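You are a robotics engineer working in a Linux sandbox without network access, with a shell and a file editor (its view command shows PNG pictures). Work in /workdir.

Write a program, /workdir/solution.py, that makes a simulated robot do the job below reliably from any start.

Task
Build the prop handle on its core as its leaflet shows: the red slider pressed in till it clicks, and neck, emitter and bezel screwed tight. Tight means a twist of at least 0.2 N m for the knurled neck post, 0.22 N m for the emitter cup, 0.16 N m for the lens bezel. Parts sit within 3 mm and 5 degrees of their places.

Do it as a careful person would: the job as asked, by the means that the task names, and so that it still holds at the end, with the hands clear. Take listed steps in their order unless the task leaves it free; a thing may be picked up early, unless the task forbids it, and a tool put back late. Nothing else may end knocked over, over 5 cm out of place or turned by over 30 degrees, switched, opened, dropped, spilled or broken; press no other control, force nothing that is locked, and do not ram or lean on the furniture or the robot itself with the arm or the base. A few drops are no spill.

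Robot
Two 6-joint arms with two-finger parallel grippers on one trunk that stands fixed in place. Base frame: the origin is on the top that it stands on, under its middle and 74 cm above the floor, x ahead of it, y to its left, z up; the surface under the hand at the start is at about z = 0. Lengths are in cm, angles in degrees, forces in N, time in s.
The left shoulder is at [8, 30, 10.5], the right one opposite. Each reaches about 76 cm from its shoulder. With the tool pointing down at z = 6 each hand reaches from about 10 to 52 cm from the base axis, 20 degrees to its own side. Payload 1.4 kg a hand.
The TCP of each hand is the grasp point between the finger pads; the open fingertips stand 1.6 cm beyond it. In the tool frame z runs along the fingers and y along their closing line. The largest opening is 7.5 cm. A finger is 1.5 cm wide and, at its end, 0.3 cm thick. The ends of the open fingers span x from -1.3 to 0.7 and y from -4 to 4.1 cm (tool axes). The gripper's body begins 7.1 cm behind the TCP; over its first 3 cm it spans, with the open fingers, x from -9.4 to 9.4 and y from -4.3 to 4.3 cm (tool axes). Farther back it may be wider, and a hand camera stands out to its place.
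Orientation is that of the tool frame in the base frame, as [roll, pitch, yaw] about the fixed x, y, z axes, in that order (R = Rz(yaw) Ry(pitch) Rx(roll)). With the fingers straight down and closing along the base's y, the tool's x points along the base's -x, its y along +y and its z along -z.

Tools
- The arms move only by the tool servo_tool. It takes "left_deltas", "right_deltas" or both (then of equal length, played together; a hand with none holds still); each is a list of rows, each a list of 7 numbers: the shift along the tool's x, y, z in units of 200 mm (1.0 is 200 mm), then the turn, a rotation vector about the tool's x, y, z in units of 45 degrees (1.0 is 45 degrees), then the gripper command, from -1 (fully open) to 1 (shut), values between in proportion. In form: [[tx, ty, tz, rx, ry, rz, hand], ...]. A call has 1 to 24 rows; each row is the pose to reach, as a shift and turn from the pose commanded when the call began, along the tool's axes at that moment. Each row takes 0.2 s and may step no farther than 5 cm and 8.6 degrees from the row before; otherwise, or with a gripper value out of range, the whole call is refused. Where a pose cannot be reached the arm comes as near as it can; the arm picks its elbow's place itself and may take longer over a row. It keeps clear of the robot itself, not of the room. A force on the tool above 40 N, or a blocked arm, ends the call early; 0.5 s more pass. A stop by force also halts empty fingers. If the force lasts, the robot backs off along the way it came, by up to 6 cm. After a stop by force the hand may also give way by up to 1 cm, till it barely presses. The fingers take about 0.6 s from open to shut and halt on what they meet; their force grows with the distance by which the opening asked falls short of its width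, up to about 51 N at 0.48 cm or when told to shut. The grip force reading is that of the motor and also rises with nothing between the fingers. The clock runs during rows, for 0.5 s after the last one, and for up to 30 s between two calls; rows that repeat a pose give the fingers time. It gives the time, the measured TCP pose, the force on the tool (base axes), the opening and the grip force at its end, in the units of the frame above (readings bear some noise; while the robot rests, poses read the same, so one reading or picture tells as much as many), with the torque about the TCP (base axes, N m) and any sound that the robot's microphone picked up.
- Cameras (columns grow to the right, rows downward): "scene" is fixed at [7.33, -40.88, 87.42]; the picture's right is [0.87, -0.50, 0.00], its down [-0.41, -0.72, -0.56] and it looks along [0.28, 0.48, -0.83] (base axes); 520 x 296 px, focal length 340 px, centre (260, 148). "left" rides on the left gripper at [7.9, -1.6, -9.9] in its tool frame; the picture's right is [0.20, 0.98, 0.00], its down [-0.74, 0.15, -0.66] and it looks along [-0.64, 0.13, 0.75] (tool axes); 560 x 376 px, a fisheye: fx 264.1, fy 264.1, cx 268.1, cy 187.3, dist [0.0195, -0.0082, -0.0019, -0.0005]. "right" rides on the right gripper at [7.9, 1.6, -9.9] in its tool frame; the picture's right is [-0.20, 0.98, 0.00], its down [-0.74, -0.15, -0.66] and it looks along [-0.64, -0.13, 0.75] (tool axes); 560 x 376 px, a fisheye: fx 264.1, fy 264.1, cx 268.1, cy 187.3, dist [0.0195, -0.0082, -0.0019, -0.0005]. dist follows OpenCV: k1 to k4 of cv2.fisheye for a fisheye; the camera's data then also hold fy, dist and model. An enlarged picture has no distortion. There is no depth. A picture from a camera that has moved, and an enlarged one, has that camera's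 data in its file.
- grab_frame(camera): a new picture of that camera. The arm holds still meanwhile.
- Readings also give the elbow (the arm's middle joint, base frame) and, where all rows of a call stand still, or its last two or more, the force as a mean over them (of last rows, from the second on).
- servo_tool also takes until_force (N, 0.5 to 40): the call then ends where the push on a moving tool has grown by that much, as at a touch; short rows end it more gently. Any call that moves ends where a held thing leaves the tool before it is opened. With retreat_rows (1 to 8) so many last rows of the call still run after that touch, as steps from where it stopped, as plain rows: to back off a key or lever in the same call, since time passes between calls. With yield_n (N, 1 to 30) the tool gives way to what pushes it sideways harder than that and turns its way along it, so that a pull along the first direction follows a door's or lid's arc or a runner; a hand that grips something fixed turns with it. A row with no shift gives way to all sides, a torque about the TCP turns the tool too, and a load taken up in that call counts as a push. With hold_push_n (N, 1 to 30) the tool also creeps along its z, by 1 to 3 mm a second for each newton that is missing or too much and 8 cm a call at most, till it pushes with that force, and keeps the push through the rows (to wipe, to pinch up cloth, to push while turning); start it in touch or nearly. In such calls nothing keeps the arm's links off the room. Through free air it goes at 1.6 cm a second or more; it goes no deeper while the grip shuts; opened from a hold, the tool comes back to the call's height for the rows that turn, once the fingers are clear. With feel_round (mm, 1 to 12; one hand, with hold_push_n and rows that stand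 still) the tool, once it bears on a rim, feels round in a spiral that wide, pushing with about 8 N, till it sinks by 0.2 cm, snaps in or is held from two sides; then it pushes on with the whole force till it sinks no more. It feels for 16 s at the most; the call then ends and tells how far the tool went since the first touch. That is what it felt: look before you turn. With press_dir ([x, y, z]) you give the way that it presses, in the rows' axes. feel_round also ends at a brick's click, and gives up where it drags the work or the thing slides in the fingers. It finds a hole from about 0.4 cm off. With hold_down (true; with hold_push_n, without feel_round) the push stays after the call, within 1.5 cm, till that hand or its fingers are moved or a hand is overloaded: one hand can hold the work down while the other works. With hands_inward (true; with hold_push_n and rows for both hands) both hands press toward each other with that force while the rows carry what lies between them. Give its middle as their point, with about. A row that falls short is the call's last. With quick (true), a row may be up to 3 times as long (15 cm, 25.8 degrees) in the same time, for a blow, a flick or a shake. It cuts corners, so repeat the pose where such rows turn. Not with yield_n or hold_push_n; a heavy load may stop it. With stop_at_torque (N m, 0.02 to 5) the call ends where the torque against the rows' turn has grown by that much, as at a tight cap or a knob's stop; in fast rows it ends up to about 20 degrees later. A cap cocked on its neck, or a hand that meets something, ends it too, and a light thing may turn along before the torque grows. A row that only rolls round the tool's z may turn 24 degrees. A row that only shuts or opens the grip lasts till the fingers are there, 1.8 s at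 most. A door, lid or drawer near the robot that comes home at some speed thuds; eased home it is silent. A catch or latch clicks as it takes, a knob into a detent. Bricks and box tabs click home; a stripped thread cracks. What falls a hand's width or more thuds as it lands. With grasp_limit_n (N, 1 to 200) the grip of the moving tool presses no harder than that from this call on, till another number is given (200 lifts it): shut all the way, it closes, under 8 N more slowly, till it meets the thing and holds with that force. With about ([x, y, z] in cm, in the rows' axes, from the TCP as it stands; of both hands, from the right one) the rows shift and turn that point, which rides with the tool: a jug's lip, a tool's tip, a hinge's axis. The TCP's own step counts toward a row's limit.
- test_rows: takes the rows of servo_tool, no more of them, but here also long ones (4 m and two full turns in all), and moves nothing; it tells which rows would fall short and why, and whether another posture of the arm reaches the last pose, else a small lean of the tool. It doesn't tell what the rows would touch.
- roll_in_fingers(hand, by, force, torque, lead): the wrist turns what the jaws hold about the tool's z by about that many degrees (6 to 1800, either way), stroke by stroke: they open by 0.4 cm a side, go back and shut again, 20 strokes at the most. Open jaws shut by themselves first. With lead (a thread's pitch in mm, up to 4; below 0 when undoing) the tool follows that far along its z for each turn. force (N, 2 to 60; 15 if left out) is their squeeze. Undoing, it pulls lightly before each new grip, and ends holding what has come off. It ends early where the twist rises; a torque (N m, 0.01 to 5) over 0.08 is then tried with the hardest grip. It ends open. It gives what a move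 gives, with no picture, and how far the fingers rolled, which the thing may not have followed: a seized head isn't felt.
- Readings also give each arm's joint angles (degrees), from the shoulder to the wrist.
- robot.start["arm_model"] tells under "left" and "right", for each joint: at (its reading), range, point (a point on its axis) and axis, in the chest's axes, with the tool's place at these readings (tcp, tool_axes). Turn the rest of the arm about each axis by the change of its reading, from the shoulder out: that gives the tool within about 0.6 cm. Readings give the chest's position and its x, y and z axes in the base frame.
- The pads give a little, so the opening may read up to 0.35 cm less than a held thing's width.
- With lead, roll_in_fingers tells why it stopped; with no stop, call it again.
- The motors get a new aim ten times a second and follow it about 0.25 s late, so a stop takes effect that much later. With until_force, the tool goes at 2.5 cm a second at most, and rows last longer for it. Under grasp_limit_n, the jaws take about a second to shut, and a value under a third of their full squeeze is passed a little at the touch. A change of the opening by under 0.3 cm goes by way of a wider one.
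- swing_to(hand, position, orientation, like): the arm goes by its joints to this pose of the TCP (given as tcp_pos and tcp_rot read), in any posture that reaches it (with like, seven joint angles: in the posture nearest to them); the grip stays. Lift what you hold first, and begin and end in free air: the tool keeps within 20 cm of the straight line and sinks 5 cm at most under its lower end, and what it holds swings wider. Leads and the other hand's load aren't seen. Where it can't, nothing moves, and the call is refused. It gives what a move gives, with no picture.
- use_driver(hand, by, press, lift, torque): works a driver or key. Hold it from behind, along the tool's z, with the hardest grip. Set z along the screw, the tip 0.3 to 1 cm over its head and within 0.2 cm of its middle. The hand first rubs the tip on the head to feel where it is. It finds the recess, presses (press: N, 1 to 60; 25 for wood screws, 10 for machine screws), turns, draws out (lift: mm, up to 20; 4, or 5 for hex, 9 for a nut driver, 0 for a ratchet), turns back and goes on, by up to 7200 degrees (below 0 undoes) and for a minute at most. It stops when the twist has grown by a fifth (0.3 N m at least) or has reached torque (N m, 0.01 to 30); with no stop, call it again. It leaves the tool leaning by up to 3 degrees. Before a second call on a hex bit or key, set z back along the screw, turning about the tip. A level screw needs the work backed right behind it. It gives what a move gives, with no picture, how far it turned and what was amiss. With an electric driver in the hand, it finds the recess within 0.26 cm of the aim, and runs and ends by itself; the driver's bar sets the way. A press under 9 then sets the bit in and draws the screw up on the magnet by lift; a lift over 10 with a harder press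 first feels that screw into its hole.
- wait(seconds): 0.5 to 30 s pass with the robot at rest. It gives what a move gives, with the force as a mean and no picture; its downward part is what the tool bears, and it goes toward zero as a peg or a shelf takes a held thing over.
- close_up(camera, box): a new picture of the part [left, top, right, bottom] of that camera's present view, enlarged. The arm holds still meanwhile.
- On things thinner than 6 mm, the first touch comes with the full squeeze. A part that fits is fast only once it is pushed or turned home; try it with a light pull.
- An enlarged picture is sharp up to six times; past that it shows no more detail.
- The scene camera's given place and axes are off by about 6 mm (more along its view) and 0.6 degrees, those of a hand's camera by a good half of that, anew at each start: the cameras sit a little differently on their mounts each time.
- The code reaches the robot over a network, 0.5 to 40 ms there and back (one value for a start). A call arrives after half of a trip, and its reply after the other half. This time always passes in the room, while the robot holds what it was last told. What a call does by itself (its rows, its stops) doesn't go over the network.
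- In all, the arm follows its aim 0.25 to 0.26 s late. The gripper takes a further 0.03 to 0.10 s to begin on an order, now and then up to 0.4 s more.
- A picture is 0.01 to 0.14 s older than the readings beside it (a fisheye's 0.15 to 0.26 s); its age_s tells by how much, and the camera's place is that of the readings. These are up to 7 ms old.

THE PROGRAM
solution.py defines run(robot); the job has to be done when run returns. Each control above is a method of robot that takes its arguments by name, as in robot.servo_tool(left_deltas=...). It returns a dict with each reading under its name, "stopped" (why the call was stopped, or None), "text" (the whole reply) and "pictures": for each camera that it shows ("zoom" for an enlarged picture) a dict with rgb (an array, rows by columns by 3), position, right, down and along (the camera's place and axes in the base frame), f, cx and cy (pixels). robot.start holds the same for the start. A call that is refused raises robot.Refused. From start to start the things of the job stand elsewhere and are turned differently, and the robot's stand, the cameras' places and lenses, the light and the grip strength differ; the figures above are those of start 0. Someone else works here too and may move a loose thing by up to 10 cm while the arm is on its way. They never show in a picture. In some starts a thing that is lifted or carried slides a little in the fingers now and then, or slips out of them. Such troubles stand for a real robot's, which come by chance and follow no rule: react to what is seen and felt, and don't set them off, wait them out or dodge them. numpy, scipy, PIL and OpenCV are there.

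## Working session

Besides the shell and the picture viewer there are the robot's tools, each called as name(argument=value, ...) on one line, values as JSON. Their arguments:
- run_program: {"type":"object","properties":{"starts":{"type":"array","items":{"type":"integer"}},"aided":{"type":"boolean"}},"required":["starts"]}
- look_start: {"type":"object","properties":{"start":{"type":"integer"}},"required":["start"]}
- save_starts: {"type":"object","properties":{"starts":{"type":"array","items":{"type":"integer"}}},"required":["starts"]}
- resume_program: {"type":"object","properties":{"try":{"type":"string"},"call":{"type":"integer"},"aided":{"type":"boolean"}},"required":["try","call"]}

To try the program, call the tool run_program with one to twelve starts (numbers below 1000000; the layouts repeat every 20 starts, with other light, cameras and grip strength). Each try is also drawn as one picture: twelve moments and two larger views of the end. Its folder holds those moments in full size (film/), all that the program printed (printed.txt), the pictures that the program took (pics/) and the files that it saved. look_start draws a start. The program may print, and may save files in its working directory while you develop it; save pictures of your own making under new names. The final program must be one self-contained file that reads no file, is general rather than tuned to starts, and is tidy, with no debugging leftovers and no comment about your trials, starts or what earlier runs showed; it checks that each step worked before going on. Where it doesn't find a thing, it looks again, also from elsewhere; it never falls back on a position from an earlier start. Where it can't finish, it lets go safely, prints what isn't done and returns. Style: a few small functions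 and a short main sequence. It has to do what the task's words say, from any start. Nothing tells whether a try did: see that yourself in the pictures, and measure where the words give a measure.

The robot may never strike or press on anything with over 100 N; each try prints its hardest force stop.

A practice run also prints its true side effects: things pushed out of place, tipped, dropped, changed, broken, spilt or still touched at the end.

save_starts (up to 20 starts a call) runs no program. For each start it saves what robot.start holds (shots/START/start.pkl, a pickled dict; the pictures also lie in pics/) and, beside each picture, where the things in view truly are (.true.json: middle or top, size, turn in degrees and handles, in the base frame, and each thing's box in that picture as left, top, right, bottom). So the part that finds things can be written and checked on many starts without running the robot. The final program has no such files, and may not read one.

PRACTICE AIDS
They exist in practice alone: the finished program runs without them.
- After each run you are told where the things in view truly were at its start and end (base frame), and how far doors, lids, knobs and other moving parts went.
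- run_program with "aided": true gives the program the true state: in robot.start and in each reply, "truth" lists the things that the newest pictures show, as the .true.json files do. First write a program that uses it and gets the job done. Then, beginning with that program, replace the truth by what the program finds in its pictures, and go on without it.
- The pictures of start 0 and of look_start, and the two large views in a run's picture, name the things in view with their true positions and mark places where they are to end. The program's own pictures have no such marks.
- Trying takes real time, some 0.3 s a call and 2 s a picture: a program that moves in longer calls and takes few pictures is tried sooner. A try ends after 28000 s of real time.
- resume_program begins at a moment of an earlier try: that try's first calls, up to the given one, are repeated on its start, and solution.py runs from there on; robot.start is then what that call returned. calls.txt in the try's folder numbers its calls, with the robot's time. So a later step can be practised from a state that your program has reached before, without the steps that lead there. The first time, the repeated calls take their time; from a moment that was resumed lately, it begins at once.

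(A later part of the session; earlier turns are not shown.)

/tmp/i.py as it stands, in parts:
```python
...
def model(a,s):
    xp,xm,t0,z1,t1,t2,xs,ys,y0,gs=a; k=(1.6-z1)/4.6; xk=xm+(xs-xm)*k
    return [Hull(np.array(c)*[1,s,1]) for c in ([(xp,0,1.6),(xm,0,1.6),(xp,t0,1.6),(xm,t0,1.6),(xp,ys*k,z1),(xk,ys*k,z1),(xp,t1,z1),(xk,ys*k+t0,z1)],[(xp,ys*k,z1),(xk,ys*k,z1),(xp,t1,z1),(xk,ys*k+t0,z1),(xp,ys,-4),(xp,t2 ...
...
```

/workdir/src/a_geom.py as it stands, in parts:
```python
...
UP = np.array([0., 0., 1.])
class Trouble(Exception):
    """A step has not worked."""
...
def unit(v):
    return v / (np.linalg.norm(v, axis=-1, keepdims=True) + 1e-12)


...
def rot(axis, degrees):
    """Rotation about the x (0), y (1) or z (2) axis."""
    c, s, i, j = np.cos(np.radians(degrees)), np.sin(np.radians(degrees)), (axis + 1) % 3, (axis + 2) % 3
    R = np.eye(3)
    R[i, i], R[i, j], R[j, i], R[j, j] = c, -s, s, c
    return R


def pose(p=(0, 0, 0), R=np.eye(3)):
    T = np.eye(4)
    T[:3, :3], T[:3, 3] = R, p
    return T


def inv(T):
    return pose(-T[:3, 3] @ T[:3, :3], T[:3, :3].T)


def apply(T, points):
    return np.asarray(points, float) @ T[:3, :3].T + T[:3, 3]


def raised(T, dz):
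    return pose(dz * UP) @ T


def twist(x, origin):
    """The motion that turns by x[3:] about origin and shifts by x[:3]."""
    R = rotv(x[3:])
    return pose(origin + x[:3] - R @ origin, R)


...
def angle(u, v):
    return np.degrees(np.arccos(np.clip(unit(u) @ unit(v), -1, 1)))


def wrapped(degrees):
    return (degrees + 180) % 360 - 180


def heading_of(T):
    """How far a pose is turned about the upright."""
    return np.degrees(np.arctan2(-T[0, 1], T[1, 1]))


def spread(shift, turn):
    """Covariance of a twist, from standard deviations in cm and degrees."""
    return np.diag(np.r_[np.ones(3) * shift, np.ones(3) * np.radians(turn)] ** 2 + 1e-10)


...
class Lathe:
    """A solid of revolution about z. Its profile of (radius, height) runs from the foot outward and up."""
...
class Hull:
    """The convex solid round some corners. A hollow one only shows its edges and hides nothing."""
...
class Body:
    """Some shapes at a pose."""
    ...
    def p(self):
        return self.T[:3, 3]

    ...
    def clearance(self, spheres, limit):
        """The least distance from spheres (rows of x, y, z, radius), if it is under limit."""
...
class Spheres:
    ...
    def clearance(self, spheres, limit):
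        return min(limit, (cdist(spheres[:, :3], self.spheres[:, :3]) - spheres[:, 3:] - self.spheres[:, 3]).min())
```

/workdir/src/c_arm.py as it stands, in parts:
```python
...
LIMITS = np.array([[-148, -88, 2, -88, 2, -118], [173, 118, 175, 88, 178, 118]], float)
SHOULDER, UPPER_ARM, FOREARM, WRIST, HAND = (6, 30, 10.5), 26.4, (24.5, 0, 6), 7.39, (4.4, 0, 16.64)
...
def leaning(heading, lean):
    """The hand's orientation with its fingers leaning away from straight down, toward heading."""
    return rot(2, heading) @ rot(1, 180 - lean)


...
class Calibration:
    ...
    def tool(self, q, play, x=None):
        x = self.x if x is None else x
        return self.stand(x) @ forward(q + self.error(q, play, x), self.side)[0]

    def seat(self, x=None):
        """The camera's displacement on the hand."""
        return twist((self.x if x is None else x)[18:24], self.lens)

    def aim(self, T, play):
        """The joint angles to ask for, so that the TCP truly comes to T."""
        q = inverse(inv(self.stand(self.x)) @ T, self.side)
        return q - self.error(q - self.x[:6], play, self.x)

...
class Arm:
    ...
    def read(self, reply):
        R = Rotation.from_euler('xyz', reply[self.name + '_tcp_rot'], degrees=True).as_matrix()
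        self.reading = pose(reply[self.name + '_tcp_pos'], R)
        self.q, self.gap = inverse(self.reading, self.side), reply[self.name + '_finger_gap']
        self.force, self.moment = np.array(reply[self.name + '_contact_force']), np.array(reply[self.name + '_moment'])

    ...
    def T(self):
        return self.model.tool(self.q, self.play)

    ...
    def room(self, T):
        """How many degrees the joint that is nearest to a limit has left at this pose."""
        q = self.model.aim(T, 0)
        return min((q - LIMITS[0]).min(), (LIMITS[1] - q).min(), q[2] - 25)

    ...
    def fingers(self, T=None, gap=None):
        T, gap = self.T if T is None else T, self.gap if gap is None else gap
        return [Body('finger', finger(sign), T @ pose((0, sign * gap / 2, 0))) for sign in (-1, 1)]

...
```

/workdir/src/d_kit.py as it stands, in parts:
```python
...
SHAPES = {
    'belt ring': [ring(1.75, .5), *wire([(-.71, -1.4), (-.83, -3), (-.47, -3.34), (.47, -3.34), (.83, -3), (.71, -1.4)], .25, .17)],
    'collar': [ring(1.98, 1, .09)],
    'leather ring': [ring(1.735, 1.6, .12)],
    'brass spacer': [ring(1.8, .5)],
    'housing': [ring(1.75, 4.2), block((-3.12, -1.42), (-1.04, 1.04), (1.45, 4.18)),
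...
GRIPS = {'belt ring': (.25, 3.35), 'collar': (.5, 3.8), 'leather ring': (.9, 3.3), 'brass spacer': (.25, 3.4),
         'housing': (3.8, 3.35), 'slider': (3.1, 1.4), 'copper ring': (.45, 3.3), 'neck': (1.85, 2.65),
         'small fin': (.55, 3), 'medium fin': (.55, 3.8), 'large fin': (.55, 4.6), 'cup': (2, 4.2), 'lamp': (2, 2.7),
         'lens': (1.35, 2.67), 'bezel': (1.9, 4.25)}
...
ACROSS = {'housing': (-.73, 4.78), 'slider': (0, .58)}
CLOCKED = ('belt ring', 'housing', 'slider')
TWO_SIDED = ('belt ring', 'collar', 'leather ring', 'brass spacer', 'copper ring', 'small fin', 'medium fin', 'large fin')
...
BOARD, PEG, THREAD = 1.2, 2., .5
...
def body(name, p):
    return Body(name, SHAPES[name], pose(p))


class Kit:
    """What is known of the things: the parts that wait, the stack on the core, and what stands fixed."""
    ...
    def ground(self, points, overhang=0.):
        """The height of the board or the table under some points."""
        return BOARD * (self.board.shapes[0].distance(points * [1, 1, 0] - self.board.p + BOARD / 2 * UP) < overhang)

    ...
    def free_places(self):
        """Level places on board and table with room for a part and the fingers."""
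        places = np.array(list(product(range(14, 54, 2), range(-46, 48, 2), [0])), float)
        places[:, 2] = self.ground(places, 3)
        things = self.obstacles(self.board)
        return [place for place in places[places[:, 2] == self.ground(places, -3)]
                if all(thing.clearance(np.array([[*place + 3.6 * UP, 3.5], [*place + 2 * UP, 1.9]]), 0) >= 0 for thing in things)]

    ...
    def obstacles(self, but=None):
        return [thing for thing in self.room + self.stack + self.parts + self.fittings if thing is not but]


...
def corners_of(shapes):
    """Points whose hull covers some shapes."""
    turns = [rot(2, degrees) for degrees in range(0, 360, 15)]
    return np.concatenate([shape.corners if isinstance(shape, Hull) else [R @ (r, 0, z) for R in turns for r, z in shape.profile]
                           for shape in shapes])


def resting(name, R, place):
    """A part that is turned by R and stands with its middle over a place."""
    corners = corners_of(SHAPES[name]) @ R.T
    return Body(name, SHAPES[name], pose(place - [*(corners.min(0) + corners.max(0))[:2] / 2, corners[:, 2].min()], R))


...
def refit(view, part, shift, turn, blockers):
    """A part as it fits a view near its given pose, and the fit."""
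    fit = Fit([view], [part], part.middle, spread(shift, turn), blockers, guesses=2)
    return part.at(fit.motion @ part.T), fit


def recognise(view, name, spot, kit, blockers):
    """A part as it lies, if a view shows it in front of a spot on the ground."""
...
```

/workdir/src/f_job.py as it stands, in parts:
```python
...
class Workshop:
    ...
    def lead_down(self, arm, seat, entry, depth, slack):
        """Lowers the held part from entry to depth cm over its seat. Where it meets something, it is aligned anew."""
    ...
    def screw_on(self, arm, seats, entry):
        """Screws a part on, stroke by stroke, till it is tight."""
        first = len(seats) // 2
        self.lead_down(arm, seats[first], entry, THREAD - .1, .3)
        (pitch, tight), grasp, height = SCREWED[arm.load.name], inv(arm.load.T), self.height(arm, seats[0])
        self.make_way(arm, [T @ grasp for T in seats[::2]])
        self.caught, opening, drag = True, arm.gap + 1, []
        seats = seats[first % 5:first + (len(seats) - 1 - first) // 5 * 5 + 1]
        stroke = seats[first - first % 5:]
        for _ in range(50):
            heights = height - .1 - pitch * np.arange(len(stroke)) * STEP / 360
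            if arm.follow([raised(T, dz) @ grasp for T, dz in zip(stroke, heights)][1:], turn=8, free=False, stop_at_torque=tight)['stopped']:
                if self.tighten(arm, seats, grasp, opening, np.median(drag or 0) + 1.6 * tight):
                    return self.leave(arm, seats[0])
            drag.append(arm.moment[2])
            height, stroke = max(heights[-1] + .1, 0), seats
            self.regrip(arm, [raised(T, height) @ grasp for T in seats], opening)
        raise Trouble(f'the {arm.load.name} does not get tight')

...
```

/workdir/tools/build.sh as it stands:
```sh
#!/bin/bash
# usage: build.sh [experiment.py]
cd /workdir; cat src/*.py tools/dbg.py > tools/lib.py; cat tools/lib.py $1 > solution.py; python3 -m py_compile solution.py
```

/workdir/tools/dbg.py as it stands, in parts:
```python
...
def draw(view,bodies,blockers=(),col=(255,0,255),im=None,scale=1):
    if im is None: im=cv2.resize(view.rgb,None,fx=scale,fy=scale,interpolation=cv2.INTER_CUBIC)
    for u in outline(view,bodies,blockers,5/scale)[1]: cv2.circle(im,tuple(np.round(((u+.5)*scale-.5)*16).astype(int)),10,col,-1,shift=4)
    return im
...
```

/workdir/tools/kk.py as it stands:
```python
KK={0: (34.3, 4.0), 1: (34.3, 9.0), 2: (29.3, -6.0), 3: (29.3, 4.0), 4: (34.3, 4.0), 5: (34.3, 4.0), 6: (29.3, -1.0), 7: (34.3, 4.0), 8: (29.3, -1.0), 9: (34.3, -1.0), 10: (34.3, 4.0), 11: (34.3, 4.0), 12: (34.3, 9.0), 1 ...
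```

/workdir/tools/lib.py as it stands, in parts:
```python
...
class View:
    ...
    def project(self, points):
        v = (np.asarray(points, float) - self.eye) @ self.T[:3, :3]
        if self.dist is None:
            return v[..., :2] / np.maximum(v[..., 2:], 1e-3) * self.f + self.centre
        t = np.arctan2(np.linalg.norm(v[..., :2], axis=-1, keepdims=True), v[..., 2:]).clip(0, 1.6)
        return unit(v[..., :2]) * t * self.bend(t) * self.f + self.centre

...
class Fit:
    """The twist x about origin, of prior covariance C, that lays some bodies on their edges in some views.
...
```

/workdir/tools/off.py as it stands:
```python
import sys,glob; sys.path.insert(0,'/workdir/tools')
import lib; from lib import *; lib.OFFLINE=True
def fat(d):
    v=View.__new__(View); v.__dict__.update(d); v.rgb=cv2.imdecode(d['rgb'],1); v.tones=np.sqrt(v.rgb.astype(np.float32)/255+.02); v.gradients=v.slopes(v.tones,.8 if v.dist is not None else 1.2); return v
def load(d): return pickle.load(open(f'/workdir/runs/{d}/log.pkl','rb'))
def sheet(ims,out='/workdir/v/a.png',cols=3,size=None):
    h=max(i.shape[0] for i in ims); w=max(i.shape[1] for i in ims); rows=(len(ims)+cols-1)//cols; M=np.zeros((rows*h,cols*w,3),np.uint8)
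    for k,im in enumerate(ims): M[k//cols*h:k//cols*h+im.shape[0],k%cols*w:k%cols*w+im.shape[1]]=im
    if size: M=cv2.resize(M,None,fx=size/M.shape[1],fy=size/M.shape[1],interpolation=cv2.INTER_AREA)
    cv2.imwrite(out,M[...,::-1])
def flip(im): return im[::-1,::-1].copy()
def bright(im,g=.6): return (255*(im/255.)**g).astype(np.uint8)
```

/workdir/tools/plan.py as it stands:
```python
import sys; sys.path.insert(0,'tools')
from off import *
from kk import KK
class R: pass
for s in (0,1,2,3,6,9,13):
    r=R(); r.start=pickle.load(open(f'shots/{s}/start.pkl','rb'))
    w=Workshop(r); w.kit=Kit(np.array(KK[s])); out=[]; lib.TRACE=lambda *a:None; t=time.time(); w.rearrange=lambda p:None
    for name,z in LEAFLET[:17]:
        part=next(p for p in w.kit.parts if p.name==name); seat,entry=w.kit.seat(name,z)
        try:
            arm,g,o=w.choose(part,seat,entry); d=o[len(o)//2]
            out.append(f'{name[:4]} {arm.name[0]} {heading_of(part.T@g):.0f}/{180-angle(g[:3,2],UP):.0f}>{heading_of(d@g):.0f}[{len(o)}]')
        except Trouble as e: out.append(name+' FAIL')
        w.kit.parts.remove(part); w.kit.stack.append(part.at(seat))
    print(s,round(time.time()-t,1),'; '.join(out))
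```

```bash
cd /workdir && wc -c src/e_plan.py; cat > src/e_plan.py <<'E'
# ---------------------------------------------------------------- planning moves

PAD = 1.1  # a part is gripped so far beyond the TCP
STEP = 7.2  # five such turns lead from one flat of a part to the next


def gripping(name, heading, lean):
    """The hand's pose in the frame of a part that it grips."""
    middle = ACROSS[name][0] if name in ACROSS and heading % 180 == 90 else 0
    return pose((middle, 0, GRIPS[name][0]), leaning(heading, lean)) @ pose((0, 0, -PAD))


def above(T, distance):
    """A pose of the hand from which it comes down on to T, square to its closing line."""
    return pose(distance * unit(UP - T[2, 1] * T[:3, 1])) @ T


def is_across(name, grasp):
    return name in ACROSS and abs(grasp[0, 1]) > .995


def width_of(name, grasp):
    """How wide a part is between the fingers."""
    return (ACROSS if is_across(name, grasp) else GRIPS)[name][1]


def bearing(arm, p):
    """The heading from the arm's shoulder to a point."""
    return np.degrees(np.arctan2(p[1] - SHOULDER[1] * arm.side, p[0] - SHOULDER[0]))


def fits(arm, poses, gap, obstacles, margin=.15, room=4):
    return all(arm.room(T) > room for T in poses) and all(arm.clearance(T, gap, obstacles, limit=margin) >= margin for T in poses)


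def reaches(arm, kit, part, grasp):
    """Whether the open fingers can come down round a part with this grasp."""
    G, width = above(part.T @ grasp, .15), width_of(part.name, grasp)
    if len(part.shapes) > 1 and isinstance(part.shapes[0], Lathe) and not is_across(part.name, grasp):
        lug = [Body('lug', [Hull(corners_of(part.shapes[1:]))], part.T)]
        if not (fits(arm, [G], width, lug, .05) and fits(arm, [G], width + 1.6, lug, .35)):
            return False
    return fits(arm, [G, above(G, 2), above(G, 5)], width + 1.6, kit.obstacles(part), .1)


def grasps(arms, kit, part, leans, whim):
    """Arms and grasps with which a part can be taken as it lies: the handiest first, give or take whim."""
    options, random = [], np.random.default_rng(whim)
    for heading, lean in product(range(-180, 180, 90 if part.name == 'slider' else 9), leans):
        G = part.T @ gripping(part.name, heading, lean)
        tips = apply(G, list(product((-.66, .66), np.array([-.5, .5]) * (GRIPS[part.name][1] + 2.2), [1.6])))
        lift, slant = max(0, (kit.ground(tips, .2) - tips[:, 2]).max()), angle(G[:3, 2], -UP)
        if lift < .65 and abs(G[2, 1]) < .4 and slant < 55:
            cost = 3 * abs(slant - 40) + 100 * (lift + abs(G[2, 1])) + 25 * (heading % 36 != 18) + 15 * (heading % 2)
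            options += [(cost + abs(wrapped(heading_of(G) - bearing(arm, part.p))) - 3 * arm.side * part.p[1] + 40 * whim * random.random(),
                         arm, inv(part.T) @ above(G, lift)) for arm in arms]
    return ((arm, grasp) for _, arm, grasp in sorted(options, key=lambda option: option[0]) if reaches(arm, kit, part, grasp))


def seats_for(arm, kit, name, grasp, seat, entry):
    """The widest range of turns of a seat, clockwise and a STEP apart, to which an arm can bring a part with this grasp."""
    def works(turn):
        way = [raised(seat @ pose(R=rot(2, turn)), dz) @ grasp for dz in (entry + 3, entry, max(entry - 1.5, 0))]
        return fits(arm, way, width_of(name, grasp) + 1, kit.obstacles(), .05, 5)

    natural = bearing(arm, seat[:3, 3]) - heading_of(seat @ grasp)
    good = np.array([turn for turn in ([0] if name in CLOCKED else natural - STEP * np.arange(-10, 11)) if works(turn)])
    return [seat @ pose(R=rot(2, turn)) for turn in max(np.split(good, np.flatnonzero(np.diff(good) < -1.5 * STEP) + 1), key=len)]


def placing(arm, kit, load):
    """A held part as the arm can put it down on a free place: upright, or else lying with its top toward the arm."""
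    options, grasp = [], inv(load.T)
    for place in kit.free_places():
        toward, distance = bearing(arm, place), np.linalg.norm(place[:2] - (SHOULDER[0], SHOULDER[1] * arm.side))
        for turn, lean in product(range(-90, 91, 30), (0, 15, 30, 45)) if 24 < distance < 42 else ():
            R = leaning(toward + turn, lean) @ load.T[:3, :3]
            tilt = angle(R[:, 2] * (np.sign(R[2, 2]) if load.name in TWO_SIDED else 1), UP)
            if tilt < (45 if load.name in TWO_SIDED else 25) and load.name != 'slider':
                options.append((tilt + .2 * abs(turn) + abs(distance - 33), R, place))
            elif abs(tilt - 90) < 15:
                options.append((60 + angle(-R[:, 2], rot(2, toward)[:, 0]) + .2 * abs(turn) + abs(distance - 33), R, place))
    for _, R, place in sorted(options, key=lambda option: option[0]):
        part = resting(load.name, R, place)
        if fits(arm, [raised(part.T, dz) @ grasp for dz in (.5, 4)], width_of(load.name, grasp) + 1.2, kit.obstacles(), .1):
            return part
    raise Trouble(f'there is no place to put the {load.name} down')


def hands_at(arm, corners, spacing=1.5):
    """The hand's poses on the way through some sets of joint angles."""
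    poses = []
    for a, b in zip(corners, corners[1:]):
        n = int(np.abs(b - a) @ [.8, .8, .7, .4, .3, .15] / spacing / 1.3) + 1
        poses += [arm.model.tool(q, 0) for q in np.linspace(a, b, n + 1)[1:]]
    return poses


def route(arm, goal, obstacles, load=None):
    """A way by the joints to a pose that keeps clear of the obstacles: the shortest of some random ones."""
    ends, gap, random = (arm.target, goal), max(arm.gap, arm.opening), np.random.default_rng(0)
    first, last = (arm.model.aim(T, 0) for T in ends)
    spare = [arm.clearance(T, gap, obstacles, load) - .1 for T in ends]

    def clear(T):
        need = min(1.5, *(s + .25 * np.linalg.norm((T - end)[:3, 3]) for s, end in zip(spare, ends)))
        return arm.clearance(T, gap, obstacles, load, need) >= need

    def detour(size):
        shares = np.sort(random.uniform(0, 1, random.integers(1, 3)))
        offset = size * (random.normal(size=6) * [1, .7, .7, 1, 1, .5] + [0, -1, -.3, .5, 0, 0])
        return [first, *(np.clip(first + s * (last - first) + offset, *(LIMITS + [[6], [-6]])) for s in shares), last]

    ways = [[first, last]] + [detour(size) for size in np.linspace(3, 28, 400)]
    for way in sorted(ways, key=lambda way: np.linalg.norm(np.diff(way, axis=0) * [1, 1, 1, .5, .4, .2], axis=1).sum()):
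        poses = hands_at(arm, way)
        if all(clear(T) for start in (2, 0, 1, 3) for T in poses[start::4]):
            return hands_at(arm, way, 3.)
    raise Trouble(f'the {arm.name} arm finds no free way')


E
export OMP_NUM_THREADS=1 OPENBLAS_NUM_THREADS=1; tools/build.sh && python3 tools/plan.py; git init -q . 2>/dev/null; git add src tools/*.py tools/*.sh exp 2>/dev/null; git -c user.name=a -c user.email=a@b commit -qm wip; git log --oneline | head -2
```

```text
0 src/e_plan.py
0 3.1 belt l -54/40>-54[1]; coll l -18/40>-43[17]; leat l -54/40>-43[15]; bras l 18/40>-43[17]; leat l -18/40>-43[15]; bras l -54/40>-43[17]; leat l -18/40>-43[15]; bras l -54/40>-43[17]; leat l -18/40>-43[15]; hous l -18/40>-18[1]; slid r 90/40>90[1]; copp r 54/40>15[6]; neck r 18/40>51[13]; smal r 54/40>51[9]; medi r 18/40>51[9]; larg r 54/40>51[9]; cup r 18/45>51[11]
1 4.1 belt l -54/40>-54[1]; coll l 18/40>-37[17]; leat l 18/40>-37[15]; bras l 18/40>-37[17]; leat l -18/40>-37[15]; bras l 54/40>-37[17]; leat l -18/40>-37[15]; bras l -54/40>-37[17]; leat l -18/40>-37[15]; hous l -18/40>-18[1]; slid r 90/40>90[1]; copp r 54/40>19[4]; neck r 18/40>55[11]; smal r 54/45>55[9]; medi r 18/45>55[9]; larg l -54/40>-37[13]; cup l -54/40>-37[11]
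2 2.5 belt l -54/40>-54[1]; coll l -18/40>-58[15]; leat l -18/40>-58[15]; bras l 18/40>-58[15]; leat l -54/40>-58[15]; bras l 18/40>-58[15]; leat l -54/40>-58[15]; bras l -54/40>-58[15]; leat l -18/40>-58[15]; hous l -18/40>-18[1]; slid r -0/40>-0[1]; copp r -90/35>18[7]; neck r -18/40>47[15]; smal r 90/40>47[13]; medi r -18/40>47[13]; larg r 18/40>47[13]; cup r 18/40>47[11]
3 3.1 belt l -54/40>-54[1]; coll l -18/40>-49[17]; leat l -90/40>-49[15]; bras l 18/40>-49[17]; leat l -18/40>-49[15]; bras l -90/30>-49[13]; leat l -18/40>-49[15]; bras l -90/40>-49[17]; leat l -18/40>-49[15]; hous l -90/35>-90[1]; slid r 90/40>90[1]; copp r 90/40>21[5]; neck r 18/40>57[15]; smal r 54/35>57[7]; medi r 18/40>57[11]; larg r 54/40>57[11]; cup r 18/45>57[13]
6 2.8 belt l -54/40>-54[1]; coll l -18/40>-54[15]; leat l -90/40>-54[15]; bras l 18/40>-54[17]; leat l -18/40>-54[15]; bras l 54/40>-54[17]; leat l -18/40>-54[15]; bras l -18/40>-54[17]; leat l -18/40>-54[15]; hous l -90/40>-90[1]; slid r -0/40>-0[1]; copp r 90/35>16[6]; neck r 18/40>52[15]; smal r 18/40>52[13]; medi r 18/40>52[13]; larg r 54/40>52[13]; cup r 18/40>52[11]
9 2.2 belt l -54/40>-54[1]; coll l -18/40>-48[15]; leat l -54/40>-48[15]; bras l 18/40>-48[15]; leat l -18/40>-48[15]; bras l 18/40>-48[15]; leat l -18/40>-48[15]; bras l -54/40>-48[15]; leat l -18/40>-48[15]; hous l -18/40>-18[1]; slid r -0/40>-0[1]; copp r -18/40>18[7]; neck r 18/40>47[15]; smal r 54/40>47[11]; medi r 18/40>47[11]; larg r 18/40>47[11]; cup r 18/45>47[13]
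13 5.6 belt l -54/40>-54[1]; coll l 18/40>-30[17]; leat l 54/40>-30[15]; bras l 18/40>-30[17]; leat l -18/40>-30[15]; bras l 54/40>-30[17]; leat l 18/40>-30[15]; bras l 18/40>-30[17]; leat l 18/40>-30[15]; hous l 18/40>18[1]; slid l -0/40>-0[1]; copp l -54/40>-8[10]; neck l -54/40>-30[15]; smal l -54/40>-30[13]; medi l -54/40>-30[13]; larg l -54/40>-30[13]; cup l -54/40>-30[11]bash: git: command not found
bash: git: command not found
```

```bash
cd /workdir && python3 - <<'E'
def sub(f,a,b,n=1):
    s=open(f).read(); assert a in s,(f,a); open(f,'w').write(s.replace(a,b,n))
sub('src/f_job.py',"""        first = len(seats) // 2
        self.lead_down(arm, seats[first], entry, THREAD - .1, .3)""","""        seats = seats[len(seats) // 2 - 5:][:11]
        self.lead_down(arm, seats[5], entry, THREAD - .1, .3)""")
sub('src/f_job.py',"""        self.caught, opening, drag = True, arm.gap + 1, []
        seats = seats[first % 5:first + (len(seats) - 1 - first) // 5 * 5 + 1]
        stroke = seats[first - first % 5:]
""","""        self.caught, opening, stroke, drag = True, arm.gap + 1, seats[5:], []
""")
E
cp -r src /tmp/src_bak2
cat > tools/rec.py <<'E'
import sys; sys.path.insert(0,'/workdir/tools')
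from off import *
ims=[]
for a in sys.argv[1:]:
    d=pickle.load(open(a if a.endswith('pkl') else '/workdir/runs/%s_start%s/rec/%04d.pkl'%(*a.split('/')[:2],int(a.split('/')[2])),'rb')); v=fat(d['view']); kit=Kit(d['K']); B=lambda l:[Body(n,SHAPES[n],T) for n,T in l]
    kit.parts,kit.stack=B(d['parts']),B(d['stack']); t=time.time()
    p=recognise(v,d['name'],d['spot'],kit,[])
    f=p and Fit([v],[p],p.middle,spread(.02,.2),kit.obstacles())
    print(a,d['name'],d['spot'],p and (p.p,round(p.tilt),round(f.score,2),f.count),round(time.time()-t,1))
    ims.append(cv2.resize(flip(draw(v,[p] if p else [body('peg',d['spot']-2*UP)])),(330,330)))
sheet(ims,cols=4)
E
export OMP_NUM_THREADS=1 OPENBLAS_NUM_THREADS=1; tools/build.sh; python3 tools/rec.py 028/24/38 028/24/50 028/25/45 028/25/50 028/26/38 028/26/53 028/28/43 028/28/37 028/35/267 028/35/277 028/35/287 028/24/388
```

```text
028/24/38 bezel [ 20.58 -19.68   0.42] (array([ 20.36, -19.5 ,   0.62]), 21, np.float64(0.76), 645) 7.2
028/24/50 bezel [ 20.   -19.09   0.28] (array([ 20.39, -19.53,   0.65]), 22, np.float64(0.8), 784) 7.7
028/25/45 bezel [21.33 -7.19  0.59] (array([20.89, -8.93,  1.64]), 28, np.float64(0.42), 309) 5.7
028/25/50 bezel [21.22 -6.82  0.6 ] None 7.1
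028/26/38 bezel [ 16.61 -30.93   1.3 ] None 5.1
028/26/53 bezel [ 14.58 -33.39   0.36] (array([ 15.22, -31.06,   1.65]), 26, np.float64(0.47), 308) 6.8
028/28/43 bezel [ 15.61 -23.11   0.25] (array([ 16.23, -23.97,   0.61]), 21, np.float64(0.8), 544) 8.1
028/28/37 lamp [ 42.6  -34.33   1.3 ] (array([ 40.99, -33.97,   3.37]), 180, np.float64(0.88), 137) 5.8
028/35/267 leather ring [38.64 21.3   1.3 ] None 3.7
028/35/277 leather ring [38.6  20.54  1.3 ] (array([37.51, 20.05,  3.03]), 90, np.float64(0.7), 450) 3.4
028/35/287 leather ring [38.96 20.9   1.3 ] (array([37.52, 20.06,  2.99]), 90, np.float64(0.74), 105) 3.0
028/24/388 leather ring [43.27 18.01  1.3 ] (array([42.27, 18.03,  1.37]), 4, np.float64(0.65), 425) 3.2
```

View /workdir/v/a.png

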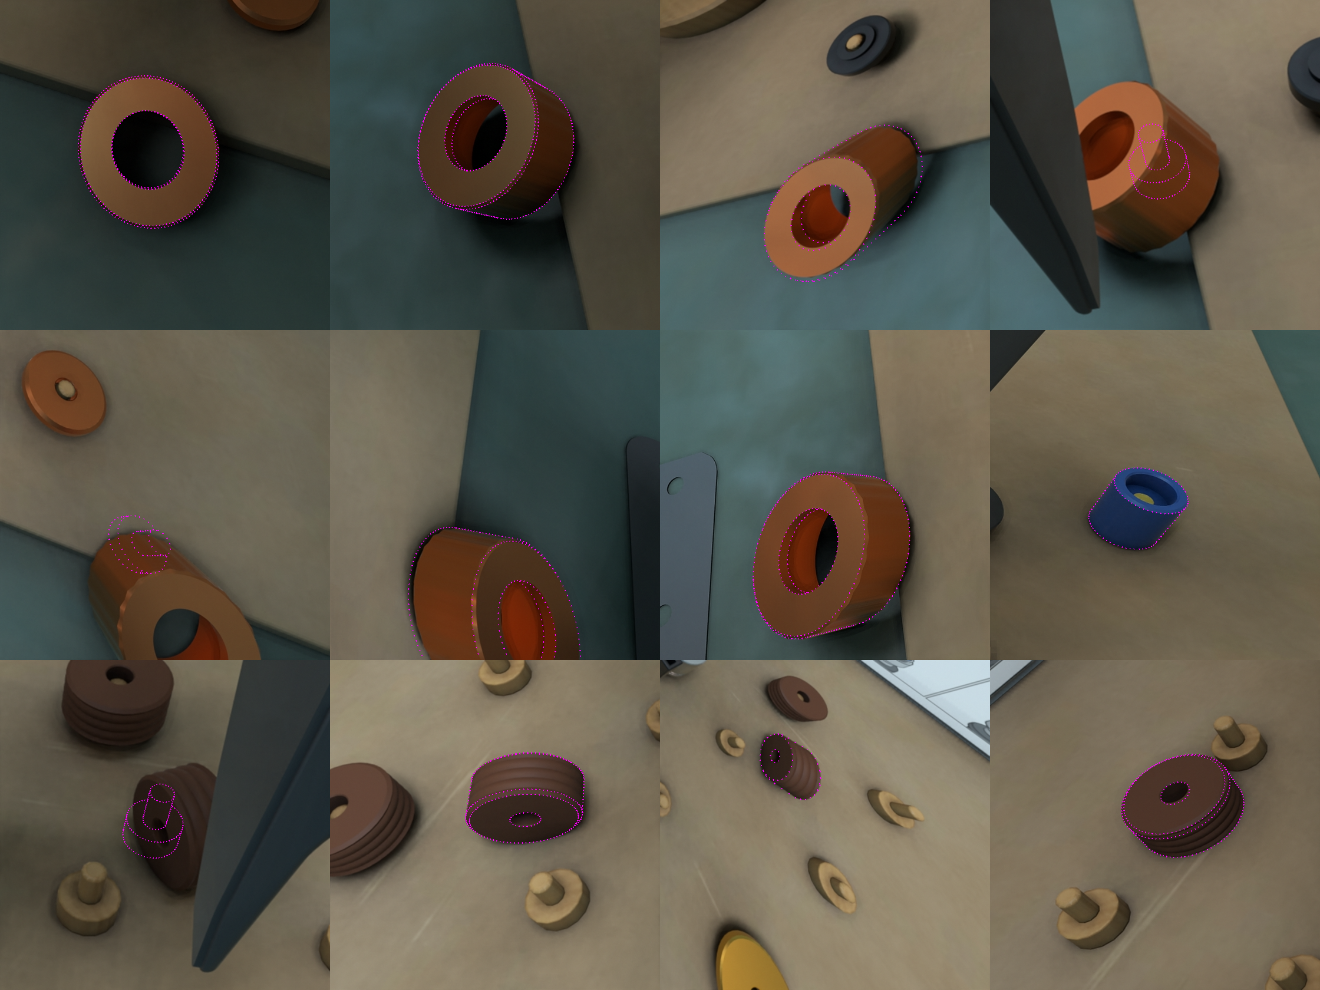

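```bash
cd /workdir && cat > /tmp/t1.py <<'E'
import sys; sys.path.insert(0,'/workdir/tools')
from off import *
import re
d=pickle.load(open('/workdir/runs/028_start28/rec/0037.pkl','rb')); v=fat(d['view']); kit=Kit(d['K'])
p=body('lamp',(40.99,-33.97,1.2)); p,f=refit(v,p,.3,2,[]); print(p.p,f.score,f.count)
u=v.project(p.middle).astype(int); im=flip(draw(v,[p],scale=4)[(u[1]-70)*4:(u[1]+70)*4,(u[0]-70)*4:(u[0]+70)*4]); ims=[cv2.resize(im,(520,520))]
for s in (20,23):
  t=open(f'/workdir/runs/028_start{s}/trace.txt').read().split('CHOOSE cup')[1]
  ns=[int(n) for n in re.findall(r'fit (\d+) cup',t)][:3]
  for n in ns[:3 if s==20 else 2]:
    d=pickle.load(open(f'/workdir/runs/028_start{s}/fits/{n:03d}.pkl','rb')); v=fat(d['views'][0]); b=Body('cup',SHAPES['cup'],twist(d['x'],d['origin'])@d['bodies'][0][1]); print(n,d['score'])
    v.rgb=bright(v.rgb,.7); ims.append(cv2.resize(flip(draw(v,[b],scale=2)),(520,520),interpolation=cv2.INTER_AREA))
sheet(ims,cols=3)
E
python3 /tmp/t1.py
```

```text
[ 40.96 -33.96   1.  ] 0.5307594679756166 300
206 0.49296656209556394
208 0.44295778043049505
210 0.4653860507609497
239 0.486065770025009
241 0.4710236879105835
```

View /workdir/v/a.png

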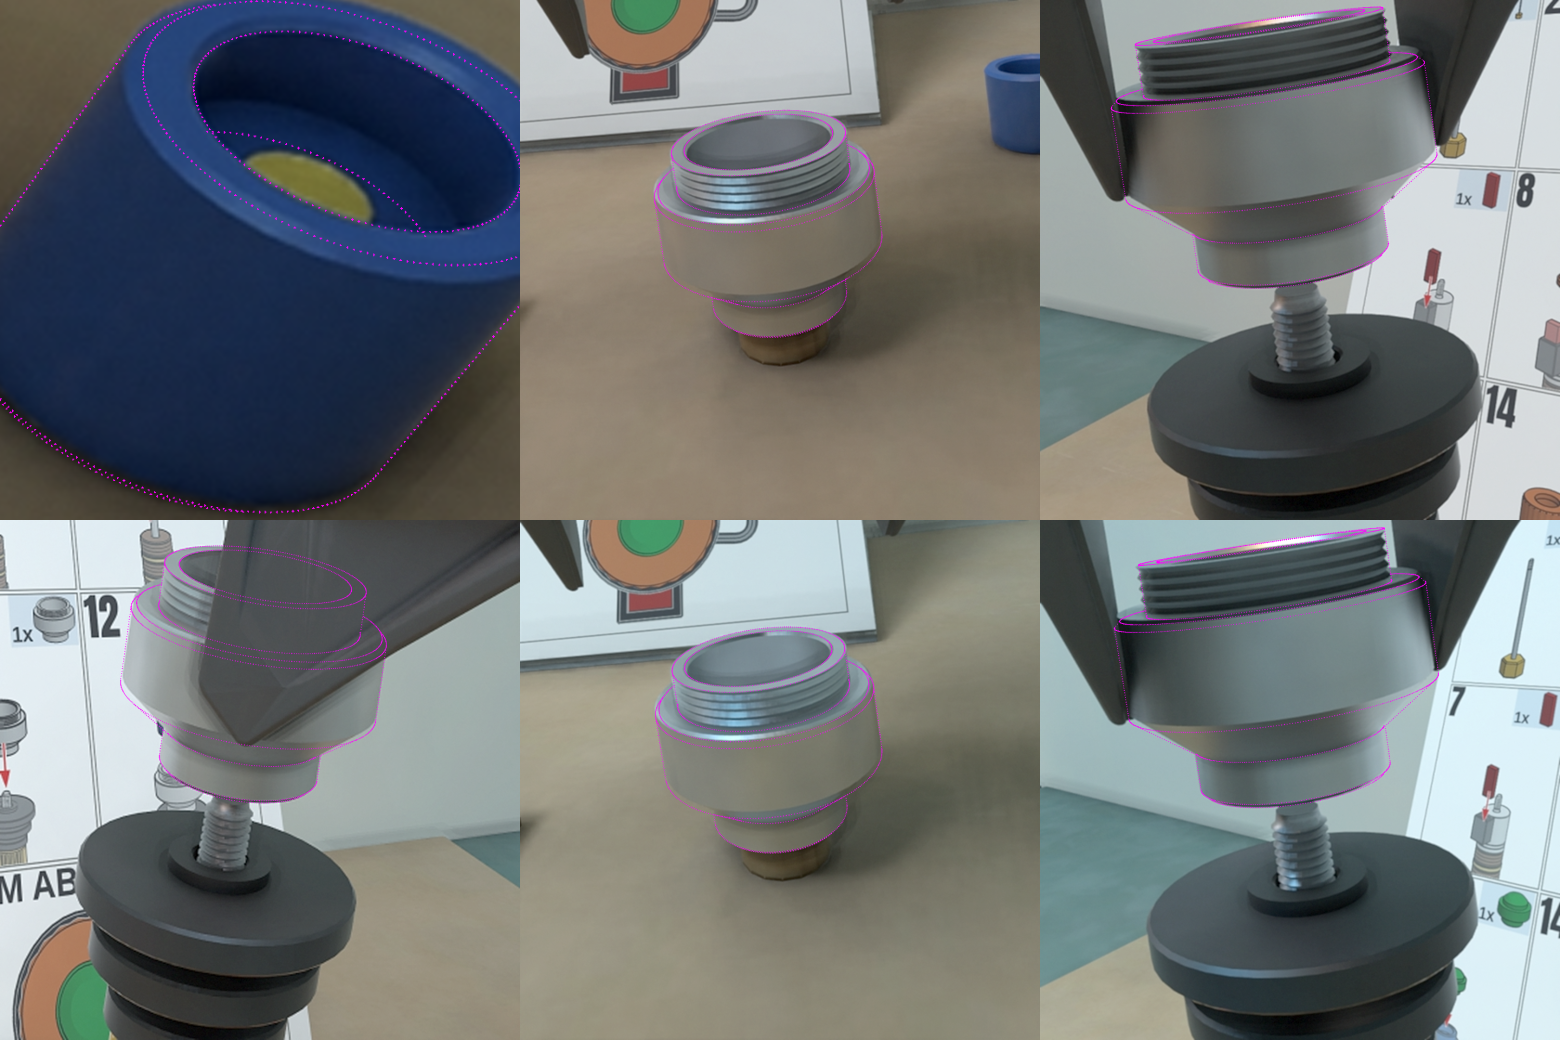

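```bash
cd /workdir && cat > /tmp/t2.py <<'E'
import sys; sys.path.insert(0,'/workdir/tools')
from off import *
import re
D={'lamp':[],'lens':[]}
for f in glob.glob('/workdir/runs/028_start*/trace.txt'):
    for m in re.finditer(r'\[(\d+)\] RECOGNISE (lamp|lens) \[.*?\] \(array\(\[(.*?)\]\), (\d+)\)',open(f).read()):
        d=pickle.load(open(f.replace('trace.txt','rec/%04d.pkl'%int(m.group(1))),'rb')); D[m.group(2)].append((fat(d['view']),np.array(eval(m.group(3))),int(m.group(4)),f[-12:-10]))
V={'old':SHAPES['lamp'],
 'a':[Lathe((0, 0), (1.25, 0), (1.345, .1), (1.345, 2.2), (1.25, 2.3), (.95, 2.3), (.95, 1.7), (0, 1.7))],
 'b':[Lathe((0, 0), (1.27, 0), (1.345, .08), (1.345, 2.23), (1.2,2.3), (.95, 2.3), (.95, 1.7), (0, 1.7))],
 'c':[Lathe((0, 0), (1.3, 0), (1.345, .06), (1.345, 2.24), (.95, 2.3), (.95, 1.7), (0, 1.7))],
 'd':[Lathe((0, 0), (1.3, 0), (1.345, .06), (1.345, 2.24), (.95, 2.3), (.95, 1.7),(.45,1.7),(.45,1.74), (0, 1.74))],
 'e':[Lathe((0, 0), (1.3, 0), (1.345, .06), (1.345, 2.24), (.95, 2.3), (.95, 1.7),(.5,1.7),(.5,1.74), (0, 1.74))],
}
for k,sh in V.items():
    out=[]
    for v,p,t,s in D['lamp']:
        b=Body('lamp',sh,pose((p[0],p[1],1.2 if p[2]>1.8 else 0))); b,f=refit(v,b,.3,2,[]); out.append((f.score,f.count,b.p[2]))
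    out=np.array(out); print(k,out[:,0].round(2),out[:,1].mean().round(),out[:,2].round(1))
ims=[]
for nm in D:
  for v,p,t,s in D[nm][:4]:
    sh=V['d'] if nm=='lamp' else SHAPES['lens']
    b=Body(nm,sh,pose((p[0],p[1],p[2]-sh[0].top/2))); b,f=refit(v,b,.3,2,[]); u=v.project(b.middle).astype(int); h=int(v.f*2.2/np.linalg.norm(v.eye-b.p)); v.rgb=bright(v.rgb,.7)
    im=np.pad(draw(v,[b],scale=3),((600,600),(600,600),(0,0)))[600+(u[1]-h)*3:600+(u[1]+h)*3,600+(u[0]-h)*3:600+(u[0]+h)*3]; ims.append(cv2.resize(flip(im),(380,380),interpolation=cv2.INTER_AREA)); print(nm,s,round(f.score,2),b.p,end='; ')
sheet(ims,cols=4)
E
python3 /tmp/t2.py
```

```text
old [0.6  0.52 0.55 0.7  0.57 0.54 0.35 0.59 0.58] 432.0 [ 1.2  1.1  1.1 -0.   1.1  1.1  1.5  1.1  1.1]
a [0.6  0.57 0.58 0.74 0.62 0.54 0.4  0.6  0.62] 436.0 [ 1.2  1.   1.  -0.1  1.1  1.1  1.2  1.1  1.1]
b [0.71 0.75 0.76 0.74 0.77 0.74 0.47 0.71 0.74] 354.0 [ 1.   1.   1.  -0.1  1.   1.   1.1  1.1  1.1]
c [0.74 0.75 0.77 0.8  0.77 0.78 0.44 0.79 0.78] 364.0 [ 1.   0.9  1.  -0.2  1.   1.   1.   1.   1.1]
d [0.66 0.69 0.72 0.79 0.72 0.69 0.41 0.7  0.73] 408.0 [ 1.   0.9  1.  -0.2  1.   1.   1.   1.   1. ]
e [0.63 0.67 0.72 0.76 0.72 0.66 0.41 0.67 0.72] 410.0 [ 1.   0.9  1.  -0.2  1.   1.   1.   1.   1.1]
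lamp 31 0.66 [ 28.89 -38.1    0.98]; lamp 25 0.69 [ 35.74 -28.71   0.89]; lamp 28 0.73 [ 41.02 -33.99   0.96]; lamp 26 0.79 [ 11.04 -18.44  -0.17]; lens 23 0.65 [36.68  5.26  1.27]; lens 31 0.84 [ 21.3  -13.88   1.33]; lens 25 0.84 [ 18.86 -18.76   0.16]; lens 27 0.65 [ 43.15 -32.7    1.23]; 
```

View /workdir/v/a.png

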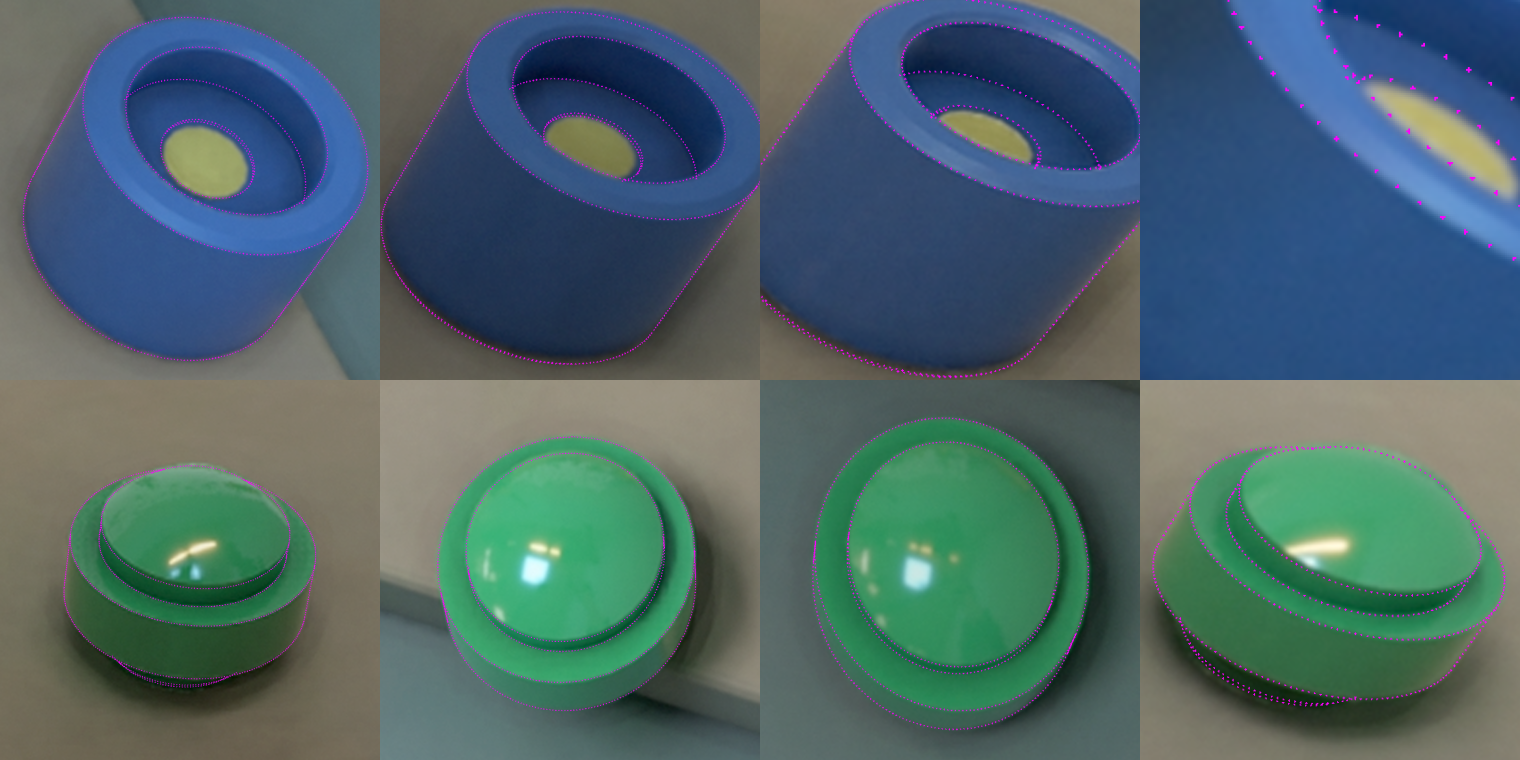

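```bash
cd /workdir && python3 - <<'E'
import json,glob
seen=set()
for f in glob.glob('shots/0/pics/*.true.json'):
    tj=json.load(open(f)); ts=tj['things'] if isinstance(tj,dict) else tj
    for t in ts:
        if any(k in t['name'] for k in ('lamp','lens','bezel','cup')) and t['name'] not in seen: seen.add(t['name']); print({k:v for k,v in t.items() if k!='box'})
E
cat >> /tmp/t2.py <<'E'
E
python3 - <<'E'
s=open('/tmp/t2.py').read()
a=s.index("V={"); b=s.index("for k,sh in V")
s=s[:a]+"""V={'c':[Lathe((0, 0), (1.3, 0), (1.345, .06), (1.345, 2.24), (.95, 2.3), (.95, 1.7), (0, 1.7))],
 'f':[Lathe((0, 0), (1.25, 0), (1.345, .1), (1.345, 2.18), (.95, 2.3), (.95, 1.7), (0, 1.7))],
 'g':[Lathe((0, 0), (1.25, 0), (1.345, .1), (1.345, 2.18), (.95, 2.26), (.95, 1.7),(.4,1.7),(.4,1.72), (0, 1.72))],
 'd':[Lathe((0, 0), (1.25, 0), (1.345, .1), (1.345, 2.2),(1.15,2.3), (.95, 2.3), (.95, 1.7),(.4,1.7),(.4,1.72), (0, 1.72))],
}
"""+s[b:s.index('ims=[]')]
exec(s)
E
```

```text
{'name': 'lamp module', 'centre': [51.5, -21.6, 2.4], 'size': [2.7, 2.7, 2.3], 'yaw': 124.0, 'tilt': 0, 'foot_top_z': [1.2, 3.5]}
{'name': 'green lens', 'centre': [46.7, 0.0, 2.2], 'size': [2.7, 2.7, 2.0], 'yaw': 127.0, 'tilt': 0, 'foot_top_z': [1.2, 3.3]}
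c [0.74 0.75 0.77 0.8  0.77 0.78 0.44 0.79 0.78] 364.0 [ 1.   0.9  1.  -0.2  1.   1.   1.   1.   1.1]
f [0.63 0.63 0.58 0.63 0.64 0.64 0.43 0.64 0.72] 360.0 [ 0.8  1.   1.2 -0.   1.1  0.9  1.2  1.   1.1]
g [0.69 0.64 0.7  0.74 0.68 0.68 0.46 0.68 0.74] 405.0 [1.  1.1 1.  0.1 1.1 1.  1.2 1.1 1.2]
d [0.67 0.66 0.75 0.73 0.71 0.72 0.44 0.71 0.77] 400.0 [ 0.9  1.   1.  -0.   1.1  1.1  1.2  1.   1.1]
```

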